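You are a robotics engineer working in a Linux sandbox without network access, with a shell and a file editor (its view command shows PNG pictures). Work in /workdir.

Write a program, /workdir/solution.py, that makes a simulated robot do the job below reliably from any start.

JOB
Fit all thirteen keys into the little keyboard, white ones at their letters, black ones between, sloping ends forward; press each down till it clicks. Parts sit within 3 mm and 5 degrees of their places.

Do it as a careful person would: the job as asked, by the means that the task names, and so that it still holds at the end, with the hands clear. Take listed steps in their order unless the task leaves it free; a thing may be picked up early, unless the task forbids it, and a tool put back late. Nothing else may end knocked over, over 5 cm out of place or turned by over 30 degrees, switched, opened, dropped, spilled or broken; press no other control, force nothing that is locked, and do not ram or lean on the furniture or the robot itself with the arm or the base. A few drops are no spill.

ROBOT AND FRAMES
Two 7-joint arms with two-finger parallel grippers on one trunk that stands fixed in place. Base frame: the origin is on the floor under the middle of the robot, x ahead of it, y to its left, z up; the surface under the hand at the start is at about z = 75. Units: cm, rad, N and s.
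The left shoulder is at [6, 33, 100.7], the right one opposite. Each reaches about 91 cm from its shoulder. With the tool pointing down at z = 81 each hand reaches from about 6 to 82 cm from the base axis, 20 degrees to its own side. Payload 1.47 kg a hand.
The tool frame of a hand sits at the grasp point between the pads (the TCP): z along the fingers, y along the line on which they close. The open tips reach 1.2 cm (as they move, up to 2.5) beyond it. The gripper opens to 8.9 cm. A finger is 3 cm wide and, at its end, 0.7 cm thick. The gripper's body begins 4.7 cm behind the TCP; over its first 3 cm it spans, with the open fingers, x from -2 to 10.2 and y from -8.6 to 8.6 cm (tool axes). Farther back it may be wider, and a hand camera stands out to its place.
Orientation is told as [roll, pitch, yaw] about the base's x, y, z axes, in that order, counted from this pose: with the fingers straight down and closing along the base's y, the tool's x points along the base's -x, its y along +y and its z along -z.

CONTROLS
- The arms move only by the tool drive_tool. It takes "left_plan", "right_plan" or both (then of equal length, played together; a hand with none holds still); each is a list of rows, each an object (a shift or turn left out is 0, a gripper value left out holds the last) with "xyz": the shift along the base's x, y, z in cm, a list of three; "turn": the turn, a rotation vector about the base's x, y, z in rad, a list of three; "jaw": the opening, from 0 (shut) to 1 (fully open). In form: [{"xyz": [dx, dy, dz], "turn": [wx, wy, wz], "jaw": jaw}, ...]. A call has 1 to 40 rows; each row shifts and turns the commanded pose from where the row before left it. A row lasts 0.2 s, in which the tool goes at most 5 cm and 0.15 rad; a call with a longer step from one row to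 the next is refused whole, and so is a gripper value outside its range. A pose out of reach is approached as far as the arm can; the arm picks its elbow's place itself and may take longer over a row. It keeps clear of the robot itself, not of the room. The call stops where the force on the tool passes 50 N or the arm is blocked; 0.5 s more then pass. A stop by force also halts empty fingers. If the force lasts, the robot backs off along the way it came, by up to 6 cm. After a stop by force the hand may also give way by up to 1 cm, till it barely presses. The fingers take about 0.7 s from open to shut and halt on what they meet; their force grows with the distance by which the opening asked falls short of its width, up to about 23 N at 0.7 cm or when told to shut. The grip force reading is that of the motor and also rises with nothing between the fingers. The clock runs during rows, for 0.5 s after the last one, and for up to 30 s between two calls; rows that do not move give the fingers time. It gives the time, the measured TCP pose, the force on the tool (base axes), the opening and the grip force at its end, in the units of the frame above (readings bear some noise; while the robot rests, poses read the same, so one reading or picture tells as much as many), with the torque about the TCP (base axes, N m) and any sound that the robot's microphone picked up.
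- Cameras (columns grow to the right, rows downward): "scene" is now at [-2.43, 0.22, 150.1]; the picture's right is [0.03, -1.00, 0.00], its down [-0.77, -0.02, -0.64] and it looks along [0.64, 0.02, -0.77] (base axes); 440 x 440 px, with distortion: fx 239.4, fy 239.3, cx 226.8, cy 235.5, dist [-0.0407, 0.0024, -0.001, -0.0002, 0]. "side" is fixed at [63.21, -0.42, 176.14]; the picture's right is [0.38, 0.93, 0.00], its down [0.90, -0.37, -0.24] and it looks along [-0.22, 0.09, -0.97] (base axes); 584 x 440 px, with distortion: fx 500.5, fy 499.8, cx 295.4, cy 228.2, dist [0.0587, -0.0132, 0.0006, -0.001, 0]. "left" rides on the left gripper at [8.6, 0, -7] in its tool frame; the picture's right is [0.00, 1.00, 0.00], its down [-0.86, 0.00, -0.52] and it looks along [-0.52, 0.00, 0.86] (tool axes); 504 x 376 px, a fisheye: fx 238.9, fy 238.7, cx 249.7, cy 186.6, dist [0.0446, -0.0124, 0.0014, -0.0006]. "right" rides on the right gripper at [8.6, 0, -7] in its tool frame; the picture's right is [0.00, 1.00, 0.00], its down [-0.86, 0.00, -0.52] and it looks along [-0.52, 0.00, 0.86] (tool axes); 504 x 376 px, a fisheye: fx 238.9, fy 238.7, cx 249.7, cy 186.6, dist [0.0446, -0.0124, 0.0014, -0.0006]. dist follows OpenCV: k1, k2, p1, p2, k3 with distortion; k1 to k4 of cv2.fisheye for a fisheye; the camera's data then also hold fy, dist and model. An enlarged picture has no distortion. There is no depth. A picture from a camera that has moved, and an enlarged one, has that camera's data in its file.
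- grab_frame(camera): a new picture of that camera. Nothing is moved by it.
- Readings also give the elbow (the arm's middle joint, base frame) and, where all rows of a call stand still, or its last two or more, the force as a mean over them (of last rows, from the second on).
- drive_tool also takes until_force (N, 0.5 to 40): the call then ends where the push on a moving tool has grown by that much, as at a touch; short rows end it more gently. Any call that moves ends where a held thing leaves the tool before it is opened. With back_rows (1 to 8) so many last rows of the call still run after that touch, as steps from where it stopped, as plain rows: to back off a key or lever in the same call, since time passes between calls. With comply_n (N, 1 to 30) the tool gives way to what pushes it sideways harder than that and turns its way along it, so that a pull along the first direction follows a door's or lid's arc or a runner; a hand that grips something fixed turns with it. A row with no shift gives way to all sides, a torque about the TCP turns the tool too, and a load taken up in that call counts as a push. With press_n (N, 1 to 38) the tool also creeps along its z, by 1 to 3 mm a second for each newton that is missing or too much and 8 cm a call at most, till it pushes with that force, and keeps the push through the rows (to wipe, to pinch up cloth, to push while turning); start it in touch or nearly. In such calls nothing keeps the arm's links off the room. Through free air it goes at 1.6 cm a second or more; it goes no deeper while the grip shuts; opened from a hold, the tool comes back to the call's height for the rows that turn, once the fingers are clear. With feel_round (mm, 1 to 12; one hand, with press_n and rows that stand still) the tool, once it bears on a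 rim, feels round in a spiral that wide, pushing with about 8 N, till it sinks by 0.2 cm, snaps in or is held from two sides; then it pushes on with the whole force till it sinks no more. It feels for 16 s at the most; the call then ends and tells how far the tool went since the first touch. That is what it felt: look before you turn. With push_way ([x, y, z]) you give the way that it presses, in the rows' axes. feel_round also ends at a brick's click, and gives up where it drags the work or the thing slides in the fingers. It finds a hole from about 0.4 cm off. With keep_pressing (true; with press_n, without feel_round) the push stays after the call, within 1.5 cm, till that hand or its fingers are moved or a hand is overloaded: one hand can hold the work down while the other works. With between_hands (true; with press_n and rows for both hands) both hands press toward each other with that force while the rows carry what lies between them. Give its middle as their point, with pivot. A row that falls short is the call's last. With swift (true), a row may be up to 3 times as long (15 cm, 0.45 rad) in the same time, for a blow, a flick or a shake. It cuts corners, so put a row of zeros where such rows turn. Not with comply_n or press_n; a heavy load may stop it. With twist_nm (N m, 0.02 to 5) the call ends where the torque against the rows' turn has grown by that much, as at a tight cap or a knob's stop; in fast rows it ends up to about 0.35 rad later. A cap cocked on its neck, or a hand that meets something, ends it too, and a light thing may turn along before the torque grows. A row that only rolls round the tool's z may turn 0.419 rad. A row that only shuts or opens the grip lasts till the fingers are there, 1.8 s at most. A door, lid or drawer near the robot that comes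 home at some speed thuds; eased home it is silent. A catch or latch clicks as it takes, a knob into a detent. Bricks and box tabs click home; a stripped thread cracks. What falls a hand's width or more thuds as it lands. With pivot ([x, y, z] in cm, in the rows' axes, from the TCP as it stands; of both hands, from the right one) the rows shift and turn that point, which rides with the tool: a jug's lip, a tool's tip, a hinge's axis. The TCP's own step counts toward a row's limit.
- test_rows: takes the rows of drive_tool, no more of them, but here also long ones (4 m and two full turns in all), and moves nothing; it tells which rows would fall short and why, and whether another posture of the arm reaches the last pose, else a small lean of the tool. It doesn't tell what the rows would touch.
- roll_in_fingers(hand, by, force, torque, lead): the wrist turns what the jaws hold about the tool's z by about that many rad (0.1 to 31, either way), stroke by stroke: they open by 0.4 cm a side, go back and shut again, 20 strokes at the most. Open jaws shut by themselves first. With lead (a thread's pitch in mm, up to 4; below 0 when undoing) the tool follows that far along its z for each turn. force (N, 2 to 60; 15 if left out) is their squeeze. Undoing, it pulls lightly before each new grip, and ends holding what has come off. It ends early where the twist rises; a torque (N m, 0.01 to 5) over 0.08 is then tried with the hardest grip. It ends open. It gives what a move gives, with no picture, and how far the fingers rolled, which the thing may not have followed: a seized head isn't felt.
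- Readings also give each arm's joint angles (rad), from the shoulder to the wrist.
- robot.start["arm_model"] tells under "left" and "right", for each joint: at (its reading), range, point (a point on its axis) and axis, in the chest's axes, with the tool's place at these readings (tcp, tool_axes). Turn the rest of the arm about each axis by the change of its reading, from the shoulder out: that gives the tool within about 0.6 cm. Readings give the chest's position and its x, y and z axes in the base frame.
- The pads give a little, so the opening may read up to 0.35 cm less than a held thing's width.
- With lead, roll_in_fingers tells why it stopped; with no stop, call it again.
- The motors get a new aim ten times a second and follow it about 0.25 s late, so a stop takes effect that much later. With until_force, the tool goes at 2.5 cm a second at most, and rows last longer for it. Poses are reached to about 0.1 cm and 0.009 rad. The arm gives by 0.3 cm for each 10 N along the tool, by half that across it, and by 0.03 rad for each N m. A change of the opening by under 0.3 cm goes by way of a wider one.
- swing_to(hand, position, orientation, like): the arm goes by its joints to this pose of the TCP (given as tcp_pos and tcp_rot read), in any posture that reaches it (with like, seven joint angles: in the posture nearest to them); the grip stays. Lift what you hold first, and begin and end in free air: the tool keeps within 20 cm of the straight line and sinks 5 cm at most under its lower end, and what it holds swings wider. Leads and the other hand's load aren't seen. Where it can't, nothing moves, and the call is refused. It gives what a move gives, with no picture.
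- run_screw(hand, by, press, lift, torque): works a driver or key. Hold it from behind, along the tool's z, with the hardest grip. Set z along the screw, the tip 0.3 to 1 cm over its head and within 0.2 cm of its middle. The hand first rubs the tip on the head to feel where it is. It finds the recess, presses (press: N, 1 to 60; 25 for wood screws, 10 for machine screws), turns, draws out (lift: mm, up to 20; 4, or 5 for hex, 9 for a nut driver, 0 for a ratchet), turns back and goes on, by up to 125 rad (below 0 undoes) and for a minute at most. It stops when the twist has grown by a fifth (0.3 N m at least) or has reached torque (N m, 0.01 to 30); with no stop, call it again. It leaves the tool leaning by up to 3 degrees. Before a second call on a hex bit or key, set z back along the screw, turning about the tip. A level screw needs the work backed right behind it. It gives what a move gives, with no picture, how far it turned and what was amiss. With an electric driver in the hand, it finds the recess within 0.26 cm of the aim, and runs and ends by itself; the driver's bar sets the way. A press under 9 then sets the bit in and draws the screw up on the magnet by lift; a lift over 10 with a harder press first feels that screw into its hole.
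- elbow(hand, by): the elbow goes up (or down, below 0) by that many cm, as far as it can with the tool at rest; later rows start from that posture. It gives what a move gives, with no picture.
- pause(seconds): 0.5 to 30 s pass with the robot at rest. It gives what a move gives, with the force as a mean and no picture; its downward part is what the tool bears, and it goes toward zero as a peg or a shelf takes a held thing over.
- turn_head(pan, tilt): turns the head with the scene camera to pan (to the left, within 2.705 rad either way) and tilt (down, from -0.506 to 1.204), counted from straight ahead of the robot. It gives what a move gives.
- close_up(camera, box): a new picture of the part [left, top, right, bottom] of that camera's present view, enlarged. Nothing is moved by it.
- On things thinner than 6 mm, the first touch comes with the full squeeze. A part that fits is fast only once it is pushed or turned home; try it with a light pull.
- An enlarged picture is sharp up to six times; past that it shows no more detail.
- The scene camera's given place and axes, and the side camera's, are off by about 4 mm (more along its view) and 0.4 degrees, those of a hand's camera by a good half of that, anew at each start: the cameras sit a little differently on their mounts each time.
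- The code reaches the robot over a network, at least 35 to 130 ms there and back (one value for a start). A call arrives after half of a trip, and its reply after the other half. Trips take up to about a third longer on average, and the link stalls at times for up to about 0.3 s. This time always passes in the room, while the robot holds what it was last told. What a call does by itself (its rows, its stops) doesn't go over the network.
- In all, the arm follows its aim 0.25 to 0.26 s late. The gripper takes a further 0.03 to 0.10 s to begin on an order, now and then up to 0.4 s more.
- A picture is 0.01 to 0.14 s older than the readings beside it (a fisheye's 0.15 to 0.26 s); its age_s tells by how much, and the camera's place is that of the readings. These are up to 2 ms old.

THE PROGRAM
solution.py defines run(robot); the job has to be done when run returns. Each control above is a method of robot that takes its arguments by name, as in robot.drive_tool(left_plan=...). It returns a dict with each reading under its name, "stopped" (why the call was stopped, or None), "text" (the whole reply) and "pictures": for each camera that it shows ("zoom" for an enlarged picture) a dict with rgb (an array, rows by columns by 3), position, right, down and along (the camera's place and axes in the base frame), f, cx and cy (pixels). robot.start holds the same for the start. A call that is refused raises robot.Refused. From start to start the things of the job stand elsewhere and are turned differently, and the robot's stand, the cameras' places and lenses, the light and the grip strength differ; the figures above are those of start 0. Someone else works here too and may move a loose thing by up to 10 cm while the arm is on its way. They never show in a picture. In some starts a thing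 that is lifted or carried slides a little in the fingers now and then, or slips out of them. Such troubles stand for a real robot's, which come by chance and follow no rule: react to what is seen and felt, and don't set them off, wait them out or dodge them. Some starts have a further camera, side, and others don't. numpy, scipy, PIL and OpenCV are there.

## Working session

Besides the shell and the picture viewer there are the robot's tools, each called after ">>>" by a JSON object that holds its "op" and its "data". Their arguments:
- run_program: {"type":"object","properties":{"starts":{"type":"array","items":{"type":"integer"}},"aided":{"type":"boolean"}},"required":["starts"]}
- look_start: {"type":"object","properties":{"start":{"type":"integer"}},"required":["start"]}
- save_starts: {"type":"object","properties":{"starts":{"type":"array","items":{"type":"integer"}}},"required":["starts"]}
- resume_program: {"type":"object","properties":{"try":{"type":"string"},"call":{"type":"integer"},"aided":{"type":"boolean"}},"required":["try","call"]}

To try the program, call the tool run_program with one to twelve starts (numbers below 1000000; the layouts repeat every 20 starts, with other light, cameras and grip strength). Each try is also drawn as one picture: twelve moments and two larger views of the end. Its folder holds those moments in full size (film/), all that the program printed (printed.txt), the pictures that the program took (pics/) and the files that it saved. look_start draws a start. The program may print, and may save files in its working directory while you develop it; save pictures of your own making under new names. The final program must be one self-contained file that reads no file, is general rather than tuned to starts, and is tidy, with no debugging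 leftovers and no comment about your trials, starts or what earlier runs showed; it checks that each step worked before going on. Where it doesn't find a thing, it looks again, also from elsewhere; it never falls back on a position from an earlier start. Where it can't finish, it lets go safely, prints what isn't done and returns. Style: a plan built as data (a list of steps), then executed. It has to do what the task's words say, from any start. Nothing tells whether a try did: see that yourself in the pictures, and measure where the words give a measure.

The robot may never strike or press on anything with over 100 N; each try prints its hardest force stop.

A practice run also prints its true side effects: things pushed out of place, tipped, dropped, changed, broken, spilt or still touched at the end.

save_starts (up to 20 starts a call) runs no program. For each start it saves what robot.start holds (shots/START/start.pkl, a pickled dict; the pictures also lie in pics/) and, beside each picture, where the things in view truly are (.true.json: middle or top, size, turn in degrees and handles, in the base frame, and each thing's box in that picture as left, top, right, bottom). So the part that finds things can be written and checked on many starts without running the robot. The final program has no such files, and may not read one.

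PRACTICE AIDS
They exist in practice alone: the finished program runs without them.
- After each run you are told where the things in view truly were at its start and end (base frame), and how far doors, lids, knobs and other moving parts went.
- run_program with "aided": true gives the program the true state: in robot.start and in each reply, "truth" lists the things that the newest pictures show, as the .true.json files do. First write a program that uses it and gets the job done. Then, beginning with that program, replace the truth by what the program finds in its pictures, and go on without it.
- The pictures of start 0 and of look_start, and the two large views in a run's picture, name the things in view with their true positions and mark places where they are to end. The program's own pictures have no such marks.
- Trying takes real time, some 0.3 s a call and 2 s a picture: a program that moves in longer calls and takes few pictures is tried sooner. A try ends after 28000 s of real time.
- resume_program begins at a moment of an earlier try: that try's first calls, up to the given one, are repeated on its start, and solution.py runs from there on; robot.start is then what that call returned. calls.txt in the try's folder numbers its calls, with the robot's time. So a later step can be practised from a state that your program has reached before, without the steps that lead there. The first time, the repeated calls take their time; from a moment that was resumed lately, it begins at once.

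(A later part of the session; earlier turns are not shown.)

View /workdir/view/a.png

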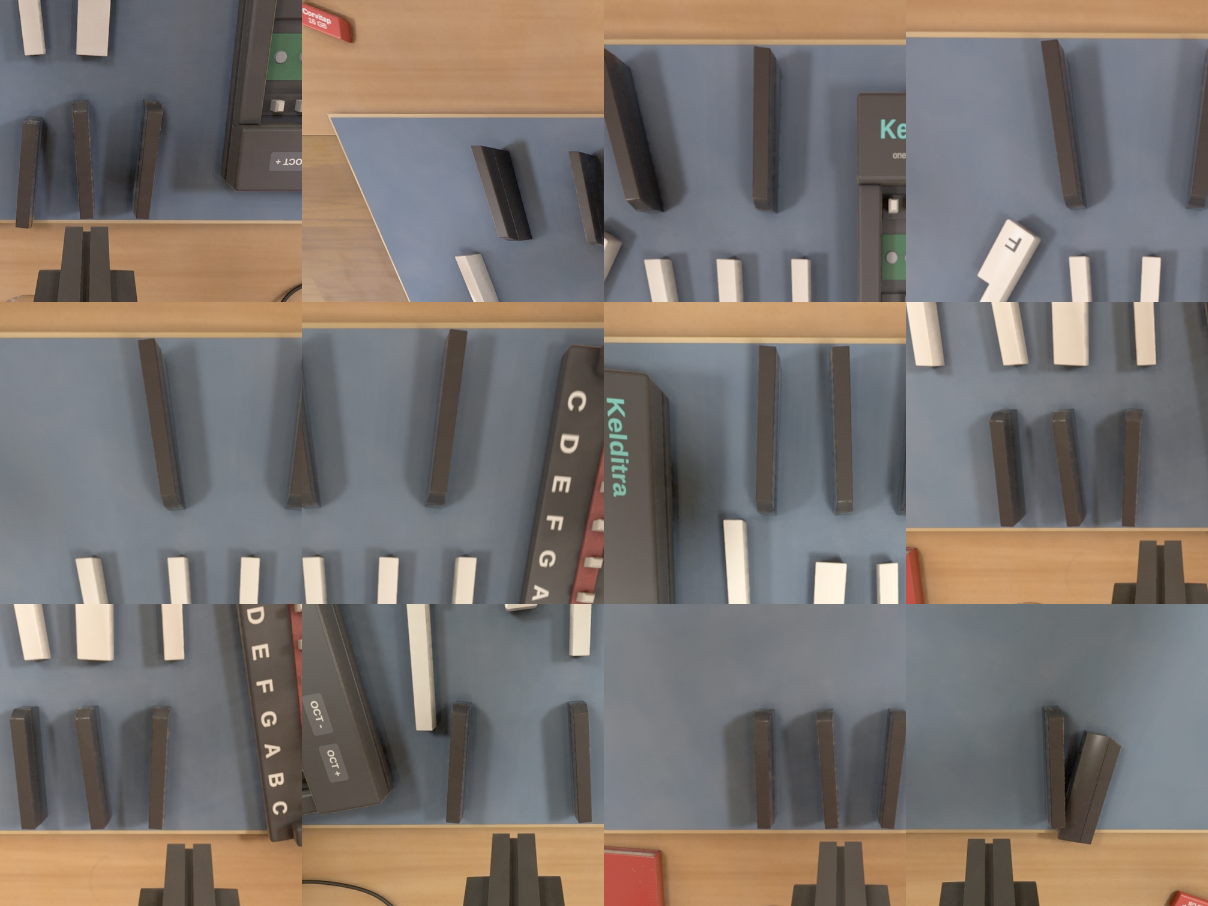

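```bash
cd /workdir/dev; ls; wc -l p*.py; cat p1_model.py
```

```text
M0.npy
build.sh
crisp.py
devhook.py
ds.py
ds2.py
e1.py
e2.py
e3.py
e4.py
e5.py
e6.py
ed.py
ev.py
explore5.py
ident.pkl
index.pkl
lg.py
mk.sh
p1_model.py
p2_view.py
p3_spot.py
p4_hand.py
p5_job.py
p5_old.txt
scr1.py
scr2.py
sol.py
sol_old.py
t10.py
t11.py
t12.py
t13.py
t14.py
t15.py
t16.py
t17.py
t18.py
t19.py
t2.py
t20.py
t21.py
t22.py
t3.py
t4.py
t5.py
t6.py
t7.py
t8.py
t9.py
t_kb.py
tl.py
tr.py
vb.py
x1.py
x2.py
  265 p1_model.py
  234 p2_view.py
  148 p3_spot.py
  172 p4_hand.py
  611 p5_job.py
 1430 total
"""Fit the thirteen keys into the little keyboard and press each one down till it clicks.

The hand cameras find the keyboard and the keys by matching models of them to the pictures. Each
key is gripped from above, measured again in the fingers together with the keyboard, lowered onto
its two pegs, let go and pressed home with the shut fingertips. Units: cm, rad, N.
"""
import contextlib
import functools
import itertools

import cv2
import numpy as np
from scipy import ndimage
from scipy.optimize import linear_sum_assignment
from scipy.spatial.transform import Rotation


# ------------------------------------------------------------------------------------------ poses

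def pose(shift=(0, 0, 0), turn=(0, 0, 0)):
    """A 4 x 4 pose from a shift and a rotation vector."""
    matrix = np.eye(4)
    matrix[:3, :3] = cv2.Rodrigues(np.array(turn, float))[0]
    matrix[:3, 3] = shift
    return matrix


def level(x, y, z, yaw):
    return pose((x, y, z), (0, 0, yaw))


def lifted(matrix, height):
    return pose((0, 0, height)) @ matrix


def carry(matrix, points):
    return np.asarray(points, float) @ matrix[:3, :3].T + matrix[:3, 3]


def inverse(matrix):
    return np.linalg.inv(matrix)


def turn_between(start, end):
    return Rotation.from_matrix(end[:3, :3] @ start[:3, :3].T).as_rotvec()


def unit(vectors):
    return vectors / np.linalg.norm(vectors, axis=-1, keepdims=True)


def wrapped(angle):
    return (angle + np.pi) % (2 * np.pi) - np.pi


# ----------------------------------------------------------------------------------------- models
# Keyboard axes: x from its middle to the player's right, y backward from the front of the white
# keys, z up from the board. A key's axes are alike, from the front of its base, in line with its
# rear socket.

IVORY, EBONY, INK = (205, 198, 180), (28, 26, 26), (70, 68, 68)
CASE, FELT, CIRCUIT, CONTACT = (58, 57, 57), (112, 52, 54), (58, 104, 70), (135, 133, 133)
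BOARD, GRIPPER = (80, 98, 122), (60, 58, 52)

PITCH = 2.35
NOTES = ['C', 'C#', 'D', 'D#', 'E', 'F', 'F#', 'G', 'G#', 'A', 'A#', 'B', 'high C']
WHITES = [note for note in NOTES if '#' not in note]
BLACKS = [note for note in NOTES if '#' in note]
LANES = np.array([3 / 5] * 5 + [4 / 7] * 7 + [1]) * PITCH
LANE_WIDTH = dict(zip(NOTES, LANES))
LANE_X = dict(zip(NOTES, np.cumsum(LANES) - LANES / 2 - 4 * PITCH))
HEAD_X = {note: (i - 3.5) * PITCH for i, note in enumerate(WHITES)}
SEAT_Z, PEG_TOP, CHEEK_TOP, WHITE_TOP, HOUSING_TOP = 2.1, 3.2, 3.2, 3.9, 4.1
CASE_OUTLINE = (-11.2, 11.2, -2.0, 19.0)
KEY_LETTER_Y, KEY_LETTER_SIZE = 1.215, 1.07

# Outlines of the printed letters in hundredths of a cm; further outlines are holes.
LETTERS = {
    'C': [[-21, 52, -36, 44, -46, 33, -50, 24, -53, 7, -50, -22, -39, -39, -22, -50, -9, -53, 12, -53,
           28, -48, 43, -35, 48, -23, 29, -16, 23, -25, 11, -34, -10, -34, -21, -25, -27, -15, -29, 0,
           -26, 19, -15, 33, -2, 37, 13, 35, 24, 26, 27, 20, 48, 27, 41, 39, 25, 51, -3, 54]],
    'D': [[-51, 54, -51, -54, 6, -53, 29, -43, 43, -26, 48, -11, 47, 18, 36, 38, 19, 50, 2, 54],
          [-26, 36, -1, 36, 15, 27, 23, 10, 23, -8, 16, -24, 2, -35, -26, -36]],
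    'E': [[-46, 53, -46, -53, 43, -53, 43, -37, -22, -37, -22, -8, 36, -8, 36, 10, -22, 10, -22, 37,
           40, 37, 40, 53]],
    'F': [[40, 53, -40, 53, -40, -53, -17, -53, -17, -14, 38, -14, 38, 3, -17, 3, -17, 36, 40, 36]],
    'G': [[-14, 53, -35, 45, -51, 26, -55, 8, -55, -8, -51, -26, -34, -46, -15, -53, 8, -54, 35, -46,
           50, -35, 50, 3, 2, 3, 2, -14, 28, -14, 28, -27, 14, -35, 3, -37, -12, -35, -21, -29, -28, -19,
           -31, -8, -31, 9, -27, 22, -16, 33, -9, 36, 7, 36, 16, 32, 26, 21, 47, 28, 36, 43, 24, 50, 4, 54]],
    'A': [[-15, 53, -55, -53, -31, -53, -21, -27, 18, -27, 27, -53, 51, -53, 12, 53],
          [-2, 33, 13, -10, -17, -10]],
    'B': [[-47, 52, -47, -53, 17, -54, 39, -46, 49, -31, 49, -18, 41, -5, 27, 1, 42, 17, 42, 34, 37, 43,
           28, 49, 17, 52],
          [-24, -8, 14, -8, 23, -14, 26, -25, 20, -34, 13, -37, -24, -37],
          [-24, 36, 13, 35, 19, 27, 19, 18, 8, 10, -24, 10]],
}


class Shape:
    """Convex blocks and flat marks, with points along the edges that a camera can measure."""

    def __init__(self):
        self.planes = np.zeros((0, 10, 4))   # per block: outward normals and offsets of its faces
        self.colours = np.zeros((0, 3))      # per block
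        self.blocks = []                     # the corners of each block
        self.corners = np.zeros((0, 3))      # those of all
        self.edges = np.zeros((0, 4, 3))     # point, tangent, normals of the near and far face
        self.owners = np.zeros(0, int)       # the block of each edge point, -1 on a mark
        self.signs = np.zeros(0)             # 1 where the inner side is the lighter, else -1
        self.patches = []                    # outlines and colours as seen from above

    def add_block(self, rings, colour, traced=None):
        """Stack rectangles (left, right, front, back, z). Edges to measure: 'all', 'top' or none."""
        corners = np.array([[(x0, y0, z), (x1, y0, z), (x1, y1, z), (x0, y1, z)]
                            for x0, x1, y0, y1, z in rings], float).reshape(-1, 3)
        top = len(corners) - 4
        faces = [(top, top + 1, top + 2, top + 3), (3, 2, 1, 0)]
        faces += [(k + i, k + (i + 1) % 4, k + 4 + (i + 1) % 4, k + 4 + i)
                  for k in range(0, top, 4) for i in range(4)]
        quads = corners[np.array(faces)]
        normals = unit(np.cross(quads[:, 2] - quads[:, 0], quads[:, 3] - quads[:, 1]))
        planes = np.c_[normals, (normals * quads[:, 0]).sum(1)]
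        sides = {(face[i - 1], face[i]): k for k, face in enumerate(faces) for i in range(4)}
        for (a, b), k in sides.items():
            if traced == 'all' or (traced == 'top' and k == 0):
                self.trace(corners[a], corners[b], normals[k], normals[sides[b, a]], len(self.planes), colour)
        self.planes = np.r_[self.planes, [np.resize(planes, (10, 4))]]
        self.colours = np.r_[self.colours, [colour]]
        self.blocks.append(corners)
        self.corners = np.r_[self.corners, corners]
        self.patches.append(([np.c_[corners[:4, :2], corners[top:, 2]]], colour))

    def add_box(self, x0, x1, y0, y1, z0, z1, colour, traced=None):
        self.add_block([(x0, x1, y0, y1, z0), (x0, x1, y0, y1, z1)], colour, traced)

    def add_mark(self, outlines, centre, colour):
        """A flat mark that faces up; its outlines run with the mark on their left."""
        outlines = [np.c_[outline, np.zeros(len(outline))] + centre for outline in outlines]
        for outline in outlines:
            for start, end in zip(outline, np.roll(outline, -1, axis=0)):
                self.trace(start, end, (0, 0, 1), (0, 0, -1), -1, colour)
        self.patches.append((outlines, colour))

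    def add_letter(self, letter, centre, size, colour):
        self.add_mark([np.reshape(outline, (-1, 2)) * size / 100 for outline in LETTERS[letter]], centre, colour)

    def trace(self, start, end, near, far, owner, colour):
        length = np.linalg.norm(end - start)
        count = int(length / 0.17) if length < 2.5 else int(length / 0.25)
        shares = (np.arange(count) + 0.75) / (count + 0.5)
        points = [(start + (end - start) * share, (end - start) / length, near, far) for share in shares]
        self.edges = np.r_[self.edges, np.reshape(points, (-1, 4, 3))]
        self.owners = np.r_[self.owners, [owner] * count].astype(int)
        self.signs = np.r_[self.signs, [1 if min(colour) > 100 else -1] * count]

    def depths(self, origin, rays):
        """How far each ray runs to each block; infinite where it misses."""
        normals = self.planes[..., :3].reshape(-1, 3).astype(np.float32)
        slopes = normals @ rays.T.astype(np.float32)
        gaps = (self.planes[..., 3].ravel() - normals @ origin).astype(np.float32)
        steps = (gaps[:, None] / np.where(slopes == 0, 1e-9, slopes)).reshape(len(self.planes), 10, len(rays))
        entering = slopes.reshape(steps.shape) < 0
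        enter = np.where(entering, steps, -np.inf).max(1)
        leave = np.where(entering, np.inf, steps).min(1)
        return np.where((enter < leave) & (leave > 0), enter, np.inf).T

    def plan_view(self, bounds, step, ground):
        """A picture from above, x to the right and y downward."""
        x0, x1, y0, y1 = bounds
        size = (round((x1 - x0) / step), round((y1 - y0) / step))
        picture = np.full((size[1] * 4, size[0] * 4, 3), ground, np.uint8)
        for outlines, colour in sorted(self.patches, key=lambda patch: patch[0][0][0, 2]):
            cv2.fillPoly(picture, [np.round((outline[:, :2] - (x0, y0)) * 4 / step - 0.5).astype(np.int32)
                                   for outline in outlines], colour)
        return cv2.resize(picture, size, interpolation=cv2.INTER_AREA).astype(np.float32)


def add_key(shape, note, origin=(0, 0, 0), traced='all'):
    x, y, z = origin
    if note in BLACKS:
        shape.add_block([(x - 0.62, x + 0.62, y, y + 9.05, z), (x - 0.62, x + 0.62, y, y + 9.05, z + 1.7),
                         (x - 0.515, x + 0.515, y + 0.5, y + 9.05, z + 2.9)], EBONY, traced)
    else:
        head, half = x + HEAD_X[note] - LANE_X[note], LANE_WIDTH[note] / 2 - 0.05
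        shape.add_box(head - 1.125, head + 1.125, y, y + 4.8, z, z + 1.8, IVORY, traced)
        shape.add_box(x - half, x + half, y + 4.7, y + 14, z, z + 1.8, IVORY, traced)
        shape.add_letter(note[-1], (head, y + KEY_LETTER_Y, z + 1.81), KEY_LETTER_SIZE, INK)
    return shape


def seat(note):
    """Where a key belongs, in the keyboard's axes."""
    return pose((LANE_X[note], 4.975 if note in BLACKS else 0, SEAT_Z))


def keyboard_shape(seated):
    shape = Shape()
    left, right, front, back = CASE_OUTLINE
    shape.add_box(left, right, front, back, 0, 1.8, CASE)
    shape.add_box(left, -9.5, -0.1, 14.2, 1.8, CHEEK_TOP, CASE)
    shape.add_box(9.5, right, -0.1, 14.2, 1.8, CHEEK_TOP, CASE)
    shape.add_box(left, right, 14.2, back, 1.8, HOUSING_TOP, CASE)
    shape.add_box(-9.4, 9.4, 1.3, 2.7, 1.8, SEAT_Z, FELT)
    shape.add_box(-9.4, 9.4, 7.8, 11.0, 1.8, 1.9, CIRCUIT)
    circle = 0.45 * np.array([(np.cos(a), np.sin(a)) for a in np.arange(12) * np.pi / 6])
    for note in WHITES:
        shape.add_letter(note[-1], (HEAD_X[note], -0.93, 1.83), 1.0, IVORY)
    for note in NOTES:
        if note in seated:
            add_key(shape, note, seat(note)[:3, 3], 'top' if note in WHITES else None)
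            continue
        shape.patches.append(([np.c_[circle + (LANE_X[note], 9.4), np.full(12, 2.0)]], CONTACT))
        for x, y in ((HEAD_X[note], 2.0) if note in WHITES else (LANE_X[note], 6.2), (LANE_X[note], 12.8)):
            shank = (x - 0.3, x + 0.3, y - 0.4, y + 0.4)
            shape.add_block([(*shank, SEAT_Z), (*shank, PEG_TOP - 0.24),
                             (x - 0.18, x + 0.18, y - 0.28, y + 0.28, PEG_TOP)], IVORY, 'all')
    return shape


TIP, FINGER_WIDTH, FINGER_THICKNESS, FULL_OPENING = 2.45, 3.0, 0.7, 8.9


def gripper_shape(opening):
    """What the gripper hides from its own camera, in the tool's axes."""
    shape = Shape()
    for side in (1, -1):
        shape.add_box(-1.6, 1.6, *sorted(side * (opening / 2 + np.array([0.06, 0.9]))), -1, TIP + 0.1, GRIPPER)
        shape.add_box(-1.9, 1.9, *sorted(side * (opening / 2 + np.array([0.06, 2.4]))), -2.5, 0.2, GRIPPER)
        shape.add_box(-1.9, 1.9, *sorted(side * (opening / 2 + np.array([0.06, 7.0]))), -6, -2.0, GRIPPER)
    shape.add_box(-2, 2.6, -7, 7, -9, -4.2, GRIPPER)
    return shape


KEY_SHAPES = {note: add_key(Shape(), note) for note in NOTES}
ROLLS = [pose(turn=(0, -k * np.pi / 2, 0)) for k in range(4)]   # they bring each long face up, the top first


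def face_up(placed):
    return int(np.argmax([(placed @ inverse(roll))[2, 2] for roll in ROLLS]))


def resting(note, face):
    """How a key lies with one face up: its pose in a level frame on the board under its middle."""
    corners = carry(ROLLS[face], KEY_SHAPES[note].corners)
    step = corners[8:, 2].min() - corners[:8, 2].min() if note in WHITES else 0
    rest = pose(turn=(-np.arctan(step / 9.2), 0, 0)) @ ROLLS[face]
    corners = carry(rest, KEY_SHAPES[note].corners)
    return pose((*-(corners.min(0) + corners.max(0))[:2] / 2, -corners[:, 2].min())) @ rest


def middle_of(shape):
    return (shape.corners.min(0) + shape.corners.max(0)) / 2


def length_of(note):
    return KEY_SHAPES[note].corners[:, 1].max()


def centre_of(note, placed):
    return carry(placed, middle_of(KEY_SHAPES[note]))


def bar_of(note, placed, floor):
    """A level frame on the board under a key's middle, with y along the key."""
    return level(*centre_of(note, placed)[:2], floor, np.arctan2(-placed[0, 1], placed[1, 1]))
```

```bash
cd /workdir/dev; cat p2_view.py p3_spot.py
```

```text
# ----------------------------------------------------------------------------------------- seeing

class View:
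    """A picture with its camera; `mount` corrects the camera's given place."""

    def __init__(self, picture, mount=np.eye(4), clutter=()):
        self.rgb = picture['rgb'].astype(np.float32)
        axes = np.array([picture['right'], picture['down'], picture['along']], float).T
        self.given = pose(picture['position'], Rotation.from_matrix(axes).as_rotvec())
        self.camera = self.given @ mount
        self.focal = np.array([picture['f'], picture.get('fy', picture['f'])])
        self.centre = np.array([picture['cx'], picture['cy']])
        self.lens = picture.get('dist')
        self.fisheye = picture.get('model') == 'fisheye'
        self.clutter = list(clutter)         # (shape, pose) of the camera's own gripper

    def project(self, points, camera=None):
        camera = self.camera if camera is None else camera
        local = (points - camera[:3, 3]) @ camera[:3, :3]
        radius = np.hypot(local[..., 0], local[..., 1]) + 1e-9
        angle = np.arctan2(radius, local[..., 2])
        if self.fisheye:
            spread = angle * np.polyval([*self.lens[::-1], 1], angle ** 2)
        else:
            spread = np.tan(np.minimum(angle, 1.4))
            if self.lens is not None:
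                spread = spread * np.polyval([self.lens[1], self.lens[0], 1], np.minimum(spread, 1.6) ** 2)
        return local[..., :2] * (spread / radius)[..., None] * self.focal + self.centre

    def shows(self, pixels, margin):
        inside = ((pixels >= margin) & (pixels <= np.array(self.rgb.shape[1::-1]) - 1 - margin)).all(-1)
        if self.fisheye:
            inside &= np.linalg.norm((pixels - self.centre) / self.focal, axis=-1) < 1.05
        return inside

    def sample(self, pixels):
        pixels = pixels.astype(np.float32)
        return cv2.remap(self.rgb, pixels[..., 0], pixels[..., 1], cv2.INTER_LINEAR, borderMode=cv2.BORDER_REPLICATE)

    def ground(self):
        """The colour of the board: a lit one from the bluest part of the picture."""
        colours = cv2.blur(self.rgb, (3, 3))[::2, ::2]
        blueness = tints(colours)[..., 2]
        return np.percentile(colours[blueness >= np.percentile(blueness, 85)], 80, axis=0)

    def tints_over_board(self, colours):
        return (tints(colours) - tints(self.ground[None, None])).transpose(2, 0, 1)

    def crisp_edges(self):
        """Per pixel, how clear a sharp edge is there, times cosine and sine of twice its normal's angle.

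        The soft rims of shadows and of highlights drop out.
        """
        root = np.sqrt(self.rgb + 20)
        detail = cv2.GaussianBlur(root, (0, 0), 0.7) - cv2.GaussianBlur(root, (0, 0), 2.0)
        dx, dy = (cv2.Sobel(detail, -1, *order, scale=1 / 8) for order in ((1, 0), (0, 1)))
        tensor = cv2.GaussianBlur(np.dstack([(dx * dx - dy * dy).sum(2), 2 * (dx * dy).sum(2)]), (0, 0), 1.2)
        strength = np.linalg.norm(tensor, axis=2, keepdims=True) ** 0.5 + 1e-6
        return tensor / (strength * (strength + 0.25))

    def rectified(self, frame, bounds, step):
        """The plane z = 0 of a frame as from above (like Shape.plan_view), and where it is in view."""
        x0, x1, y0, y1 = bounds
        x, y = np.meshgrid(x0 + step * (np.arange(round((x1 - x0) / step)) + 0.5),
                           y0 + step * (np.arange(round((y1 - y0) / step)) + 0.5))
        pixels = self.project(carry(frame, np.stack([x, y, 0 * x], -1)))
        return self.sample(pixels), self.shows(pixels, 0)

    def outline(self, shape, placed, others, camera, creases=False):
        """The edge points of a shape that should show, clear of what stands before or behind them."""
        eye = carry(inverse(placed), camera[:3, 3])
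        sight = shape.edges[:, 0] - eye
        near, far = ((unit(sight) * shape.edges[:, k]).sum(1) for k in (2, 3))
        chosen = np.flatnonzero((near < 0) & (far >= (near - 1e-9 if creases else 0)))
        chosen = chosen[self.shows(self.project(carry(placed, shape.edges[chosen, 0]), camera), 5)]
        count, owners = len(chosen), shape.owners[chosen]
        distance = np.linalg.norm(sight[chosen], axis=1)
        ahead = sight[chosen] / distance[:, None]
        aside = unit(np.cross(ahead, shape.edges[chosen, 1])) * 2.5 / self.focal[0]
        rays = np.r_[ahead - aside, ahead + aside] @ placed[:3, :3].T
        scene = [(shape, placed), *others, *self.clutter]
        depths = np.hstack([part.depths(carry(inverse(at), camera[:3, 3]), rays @ at[:3, :3]) for part, at in scene])
        colours = np.vstack([part.colours for part, _ in scene])
        inner, outer = depths[:count], depths[count:]
        solid = np.flatnonzero(owners >= 0)
        inner[solid, owners[solid]] = outer[solid, owners[solid]] = np.inf
        hidden = np.minimum(inner.min(1), outer.min(1)) < distance - 0.4
        blends = np.isfinite(outer.min(1)) & (colours[outer.argmin(1)] == colours[owners]).all(1) & (owners >= 0)
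        return chosen[~hidden & ~blends]

    def find_edges(self, shape, chosen, placed, camera, reach):
        """Search across each edge, `reach` cm to either side: pixels, normals and contrast found."""
        points = carry(placed, shape.edges[chosen, 0])
        pixels = self.project(points, camera)
        along = unit(self.project(points + 0.01 * shape.edges[chosen, 1] @ placed[:3, :3].T, camera) - pixels)
        normals = np.c_[-along[:, 1], along[:, 0]]
        span = np.maximum(reach * self.focal[0] / np.linalg.norm(points - camera[:3, 3], axis=1), 1.5)
        steps = np.arange(-np.ceil(span.max()) - 2, np.ceil(span.max()) + 2.25, 0.5)
        across = pixels[:, None] + steps[:, None] * normals[:, None]
        profiles = sum(self.sample(across + shift * along[:, None]) for shift in (-1, 0, 1)) / 3
        inner, outer, steps = profiles[:, :-4], profiles[:, 4:], steps[2:-2]
        rise = shape.signs[chosen, None, None] * (inner - outer)
        strength = (rise / ((inner + outer) / 2 + 40) ** 0.5).max(2)
        favoured = strength * np.maximum(1 - 0.5 * (steps / span[:, None]) ** 2, 0) * (np.abs(steps) <= span[:, None])
        near = np.clip(favoured.argmax(1), 2, len(steps) - 3)[:, None] + np.arange(-2, 3)
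        peak = np.maximum(np.take_along_axis(strength, near, 1), 0)
        weights = (peak - peak.min(1, keepdims=True)) + 1e-6
        offsets = (weights * steps[near]).sum(1) / weights.sum(1)
        return pixels + offsets[:, None] * normals, normals, peak[:, 2]


MIN_EDGE = 0.45


def adjust(views, shape, arrange, spread, reaches, others=()):
    """Fit parameters, zero at first and expected within `spread`, so that a shape matches the views.

    arrange(x, view) gives the poses of the camera and of the shape. Returns the parameters and
    the support: the share of the shape's visible edges that the pictures bear out.
    """
    spread = np.array(spread, float)
    x = np.zeros(len(spread))
    for reach in reaches:
        matches, expected = [], 0
        for view in views:
            camera, placed = arrange(x, view)
            chosen = view.outline(shape, placed, others, camera)
            expected += len(chosen)
            if len(chosen):
                pixels, normals, contrast = view.find_edges(shape, chosen, placed, camera, reach)
                sharp = contrast > MIN_EDGE
                matches.append((view, shape.edges[chosen[sharp], 0], pixels[sharp], normals[sharp]))
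        if expected < 15:
            return x, 0.0

        def misses(x):
            parts = []
            for view, points, pixels, normals in matches:
                camera, placed = arrange(x, view)
                parts.append(((view.project(carry(placed, points), camera) - pixels) * normals).sum(1))
            return np.concatenate(parts)

        miss = misses(x)
        slopes = np.array([misses(x + step) - miss for step in np.diag(spread * 1e-3)]).T * 1e3
        change = np.zeros(len(x))
        for tolerance in np.geomspace(max(20 * reach, 1), max(4 * reach, 0.7), 6):
            weights = 1 / (1 + ((miss + slopes @ change) / tolerance) ** 2)
            weighted = slopes.T * weights
            change = -np.linalg.solve(weighted @ slopes + np.eye(len(x)), weighted @ miss + x / spread)
        x = x + change * spread
    allowed = np.concatenate([np.full(len(points), max(1.2, view.focal[0] / 250)) for view, points, _, _ in matches])
    return x, float((np.abs(misses(x)) < allowed).sum() / expected)


def refine(views, shape, guess, spread, reaches, others=()):
    """Fit a shape's pose; `spread` is the doubt in shift and turn about its middle, in its axes."""
    middle = pose((shape.corners.min(0) + shape.corners.max(0)) / 2)
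    free = np.flatnonzero(spread)

    def moved(x):
        full = np.zeros(6)
        full[free] = x
        return guess @ middle @ pose(full[:3], full[3:]) @ inverse(middle)

    x, support = adjust(views, shape, lambda x, view: (view.camera, moved(x)), np.array(spread)[free], reaches, others)
    return moved(x), support


def sweep(views, shape, frame, inside, spans, step, others=(), creases=False):
    """Shift and turn a frame, with a shape at a pose inside it, over a grid within six half `spans`.

    Returns how clear the shape's edges are at the best, and the frame there. Half of that is for
    the edges along the shape, and half for those across it at the end where they are the fainter.
    """
    steps = [step] * 3 + [step / 5] * 3
    grid = np.stack(np.meshgrid(*(np.linspace(-span, span, 2 * round(span / size) + 1)
                                  for span, size in zip(spans, steps))), -1).reshape(-1, 6)
    turns = Rotation.from_rotvec(grid[:, 3:]).as_matrix()
    sums, lengths = np.zeros((len(grid), 3)), np.zeros(3)
    for view in views:
        chosen = view.outline(shape, frame @ inside, others, view.camera, creases)
        points, tangents = shape.edges[chosen[shape.owners[chosen] >= 0], :2].transpose(1, 0, 2)
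        if len(points):
            along = np.subtract(*(view.project(carry(frame @ inside, points + k * tangents)) for k in (0.01, 0)))
            angle = 2 * np.arctan2(along[:, 1], along[:, 0])
            moved = carry(inside, points) @ turns.transpose(0, 2, 1) + grid[:, None, :3]
            pixels = view.project(carry(frame, moved)).astype(np.float32)
            edges = cv2.remap(view.crisp_edges, pixels, None, cv2.INTER_LINEAR)
            groups = np.where(np.abs(tangents[:, 1]) > 0.9, 0, 1 + (points[:, 1] > middle_of(shape)[1]))
            weights = np.eye(3)[groups] * np.linalg.norm(along, axis=1, keepdims=True)
            sums += np.maximum(-edges[..., 0] * np.cos(angle) - edges[..., 1] * np.sin(angle), 0) @ weights
            lengths += weights.sum(0)
    if not lengths[0] or not lengths[1:].any():
        return 0.0, frame
    means = (sums / np.maximum(lengths, 1e-9))[:, lengths > 0]
    clarity = (means[:, 0] + means[:, 1:].min(1)) / 2
    best = grid[clarity.argmax()]
    return clarity.max(), frame @ pose(best[:3], best[3:])


def tints(rgb):
    """Brightness and two colour contrasts, all unchanged by exposure."""
    red, green, blue = np.log(rgb + 12).transpose(2, 0, 1)
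    return np.dstack([(red + green + blue) / 3, 2.5 * (red - green), 1.5 * (blue - (red + green) / 2)])


def turned_frames(frame, radius, step, angles):
    """For each angle: a frame turned about z, and the warp of a square plan view into it."""
    middle = radius / step - 0.5
    for angle in angles:
        yield frame @ level(0, 0, 0, angle), cv2.getRotationMatrix2D((middle, middle), np.degrees(angle), 1)


def spot_keyboard(view, shape, around, radius):
    """The best match of the keyboard's plan view within `radius` of a point on the board."""
    step, (left, right, front, back) = 0.35, CASE_OUTLINE
    bounds = (left - 1, right + 1, front - 1, back + 1)
    template = cv2.GaussianBlur(tints(shape.plan_view(bounds, step, BOARD)), (0, 0), 0.8)
    radius = step * round((radius + 13) / step)
    frame = pose(np.add(around, (0, 0, 2.4)))
    picture, shown = view.rectified(frame, (-radius, radius, -radius, radius), step)
    picture[~shown] = picture[shown].mean(0) if shown.any() else 0
    picture = cv2.GaussianBlur(tints(picture), (0, 0), 0.6)
    best = (0.0, frame)
    for turned, warp in turned_frames(frame, radius, step, np.radians(np.arange(0, 360, 3))):
        image = cv2.warpAffine(picture, warp, picture.shape[:2], borderMode=cv2.BORDER_REFLECT)
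        _, score, _, (column, row) = cv2.minMaxLoc(cv2.matchTemplate(image, template, cv2.TM_CCOEFF_NORMED))
        if score > best[0]:
            best = (score, turned @ pose((column * step - radius - bounds[0], row * step - radius - bounds[2], -2.4)))
    return best


def footprint(corners, placed):
    return cv2.convexHull(carry(placed, corners)[:, :2].astype(np.float32))


def rectangle(placed, x0, x1, y0, y1):
    return carry(placed, [(x0, y0, 0), (x1, y0, 0), (x1, y1, 0), (x0, y1, 0)])[:, :2].astype(np.float32)


def depth_inside(polygon, point):
    """How far a point lies inside a polygon; below zero outside."""
    return cv2.pointPolygonTest(polygon, (float(point[0]), float(point[1])), True)


def overlap(first, second):
    return cv2.intersectConvexConvex(first, second)[0]


def collides(shape, placed, things):
    """Whether a shape that comes down from above to a pose meets any of the things."""
    return any(carry(at, block)[:, 2].max() > carry(placed, own)[:, 2].min()
               and overlap(footprint(block, at), footprint(own, placed))
               for thing, at in things for block in thing.blocks for own in shape.blocks)


def height_under(area, things, floor):
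    """The height of the highest thing that reaches into an area."""
    return max([floor] + [carry(at, block)[:, 2].max() for thing, at in things for block in thing.blocks
                          if overlap(footprint(block, at), area)])


def board_points(view, frame):
    """Points of the board-coloured area that reaches near the middle of a frame."""
    step, radius = 0.5, 60
    picture, shown = view.rectified(frame, (-radius, radius, -radius, radius), step)
    light, *hues = np.abs(view.tints_over_board(picture))
    labels, _ = ndimage.label(ndimage.binary_opening(shown & (light < 0.6) & (np.hypot(*hues) < 0.25), np.ones((3, 3))))
    near = slice(int((radius - 16) / step), int((radius + 16) / step))
    rows, columns = np.nonzero((labels > 0) & np.isin(labels, labels[near, near]))
    return carry(frame, np.c_[(columns + 0.5) * step - radius, (rows + 0.5) * step - radius, 0 * rows])[:, :2]


def expected_tones(view, frame, radius, step, known):
    """Where in a square plan view the known things may look dark, and where light."""
    eye, layers = carry(inverse(frame), view.camera[:3, 3]), []
    for shape, placed in known + view.clutter:
        for block, colour in zip(shape.blocks, shape.colours):
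            corners = carry(inverse(frame) @ placed, block)
            corners, light = corners[np.argsort(corners[:, 2])], int(colour.min() > 100)
            layers += [(corners[-1, 2], corners, (1, light))] + [(corners[-1, 2] + 0.1, corners[-4:], (0, 1))] * light
    tones = np.zeros((round(2 * radius / step),) * 2 + (2,), np.uint8)
    for height, corners, tone in sorted(layers, key=lambda layer: layer[0]):
        if height < eye[2] - 1:
            seen_at = eye[:2] + (corners[:, :2] - eye[:2]) * eye[2] / (eye[2] - corners[:, 2:])
            cv2.fillConvexPoly(tones, cv2.convexHull(np.round((seen_at + radius) / step - 0.5).astype(np.int32)), tone)
    return tones.transpose(2, 0, 1)


def spot_bars(view, frame, radius, known):
    """Colourless bars in the plane of a frame that the known things do not explain, the clearest first.

    Each is its clearness and a level frame with y along it.
    """
    step = 0.25
    picture, shown = view.rectified(frame, (-radius, radius, -radius, radius), step)
    picture = cv2.medianBlur(picture, 3)
    warmth = np.log(picture[..., 0] + 12) - np.log(picture[..., 2] + 12)
    value = np.clip(np.minimum(warmth, 0.42 - warmth), -0.4, 0.1)
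    dark, light = (ndimage.binary_dilation(mask) for mask in expected_tones(view, frame, radius, step, known))
    brightness = picture.min(2) / view.ground[0]
    value[~shown | dark & (brightness < 1.5) | light & (brightness > 0.8)] = np.log((view.ground[0] + 12) / (view.ground[2] + 12))
    value = ndimage.grey_opening(value, (3, 3))
    angles = np.radians(np.arange(0, 180, 3))
    scores = []
    for _, warp in turned_frames(frame, radius, step, angles):
        core = cv2.GaussianBlur(cv2.warpAffine(value, warp, value.shape, borderMode=cv2.BORDER_REPLICATE), (0, 0), 1.3)
        flanks = [np.min([np.roll(core, side * gap, 1) for gap in (6, 8, 10, 13)], 0) for side in (1, -1)]
        bar = cv2.blur(np.sqrt(np.maximum(core - np.maximum(*flanks), 0)), (1, 37))
        scores.append(cv2.warpAffine(bar, warp, value.shape, flags=cv2.INTER_LINEAR | cv2.WARP_INVERSE_MAP))
    best, which = np.max(scores, 0), np.argmax(scores, 0)
    rows, columns = np.nonzero((best == ndimage.maximum_filter(best, 9)) & (best > 0.3))
    return [(best[row, column], frame @ level((column + 0.5) * step - radius, (row + 0.5) * step - radius, 0,
                                              angles[which[row, column]]))
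            for row, column in sorted(zip(rows, columns), key=lambda at: -best[at])]


def has_colour(view, note, placed):
    """Whether the middle line of a key at a pose is coloured like that key, and not like the board or wood."""
    line = middle_of(KEY_SHAPES[note]) * np.linspace((1, 0.1, 1), (1, 1.9, 1), 30) * (0, 1, 1)
    light, red, blue = np.median(view.tints_over_board(view.sample(view.project(carry(placed, line))[None])), (1, 2))
    return blue < -0.12 and red < 1.0 and (light > -0.25 if note in WHITES else light < 0.55)


def letter_score(views, note, placed):
    """How well a white key's letter shows in the view that faces it best; a half where none faces it."""
    step, slack, x, y = 0.05, 0.2, HEAD_X[note] - LANE_X[note], KEY_LETTER_Y
    facing = [unit(carry(inverse(placed), view.camera[:3, 3]) - (x, y, 1.8))[2] for view in views]
    if max(facing) < 0.3:
        return 0.5
    bounds = np.array([x - 0.7, x + 0.7, y - 0.8, y + 0.8])
    template = cv2.GaussianBlur(KEY_SHAPES[note].plan_view(bounds, step, BOARD)[..., 0], (0, 0), 0.8)
    picture, _ = views[np.argmax(facing)].rectified(placed @ pose((0, 0, 1.8)), bounds + (-slack, slack) * 2, step)
    return cv2.matchTemplate(picture[..., 0], template, cv2.TM_CCOEFF_NORMED).max()


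def match_key(views, note, face, bar, others):
    """Fit a key that rests with one face up to a bar, whichever way round is better: score and pose."""
    fits, rest = [], resting(note, face)
    for frame in (bar, bar @ level(0, 0, 0, np.pi)):
        for spans, step in (((1.5, 0, 0, 0, 0, 0.24), 0.1), ((0, 3.5, 0, 0, 0, 0), 0.05), ((0.15, 0.15, 0, 0, 0, 0.02), 0.05)):
            score, frame = sweep(views, KEY_SHAPES[note], frame, rest, spans, step, others, note in BLACKS)
        if note in WHITES:
            score += 0.3 * letter_score(views, note, frame @ rest) - 0.3
        fits.append((score * has_colour(views[0], note, frame @ rest), frame @ rest))
    return max(fits, key=lambda fit: fit[0])


MIN_SCORE, SURE_SCORE = 0.34, 0.42


def identify(views, notes, bar, others):
    """Which of the notes' keys may lie at a bar: for each its score and pose, the likeliest first."""
    def fit(note):
        return max((match_key(views, note, face, bar, others) for face in range(4)), key=lambda fit: fit[0])

    fits, blacks = {note: fit(note) for note in notes if note in WHITES}, [note for note in notes if note in BLACKS]
    if blacks and all(score < MIN_SCORE for score, _ in fits.values()):
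        fits = dict.fromkeys(blacks, fit(blacks[0]))
    return dict(sorted(((note, fit) for note, fit in fits.items() if fit[0] > MIN_SCORE), key=lambda item: -item[1][0]))


def match_creases(view, gripped):
    """A black key's pose in the fingers, from the lines across it; most often it sits as it was gripped."""
    step, pivot = 0.025, np.array([4.5, 1.7])
    _, eye_y, eye_z = carry(inverse(gripped), view.camera[:3, 3])
    line = view.rectified(gripped @ pose((0, 0, 2.9)), (-0.3, 0.3, -4, 13), step)[0].mean(1)
    rise = np.linalg.norm(np.gradient(line, axis=0), axis=1) / np.sqrt(line.mean(1) + 40)
    rise = ndimage.gaussian_filter1d(ndimage.maximum_filter1d(rise, 3), 1.0)
    shift, lift, pitch = np.meshgrid(np.linspace(-0.8, 0.8, 65), np.linspace(-0.9, 0.1, 21), np.linspace(-0.2, 0.2, 81))
    strength = -sum(weight * np.log1p((change / usual) ** 2)
                    for change, usual, weight in ((shift, 0.15, 0.05), (lift, 0.1, 0.03), (pitch, 0.01, 0.03)))
    for y, z in [(0, 0), (0.03, 1.72), (0.5, 2.9), (9.02, 2.9)] - pivot:
        y, z = pivot[0] + shift + y - z * pitch, pivot[1] + lift + z + y * pitch
        seen_at = eye_y + (y - eye_y) * (eye_z - 2.9) / (eye_z - z)
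        strength += np.interp((seen_at + 4) / step - 0.5, np.arange(len(rise)), rise / (rise + 0.8)) / 4
    shift, lift, pitch = (change.flat[strength.argmax()] for change in (shift, lift, pitch))
    return gripped @ pose((0, pivot[0] + shift, pivot[1] + lift), (pitch, 0, 0)) @ pose((0, *-pivot))
```

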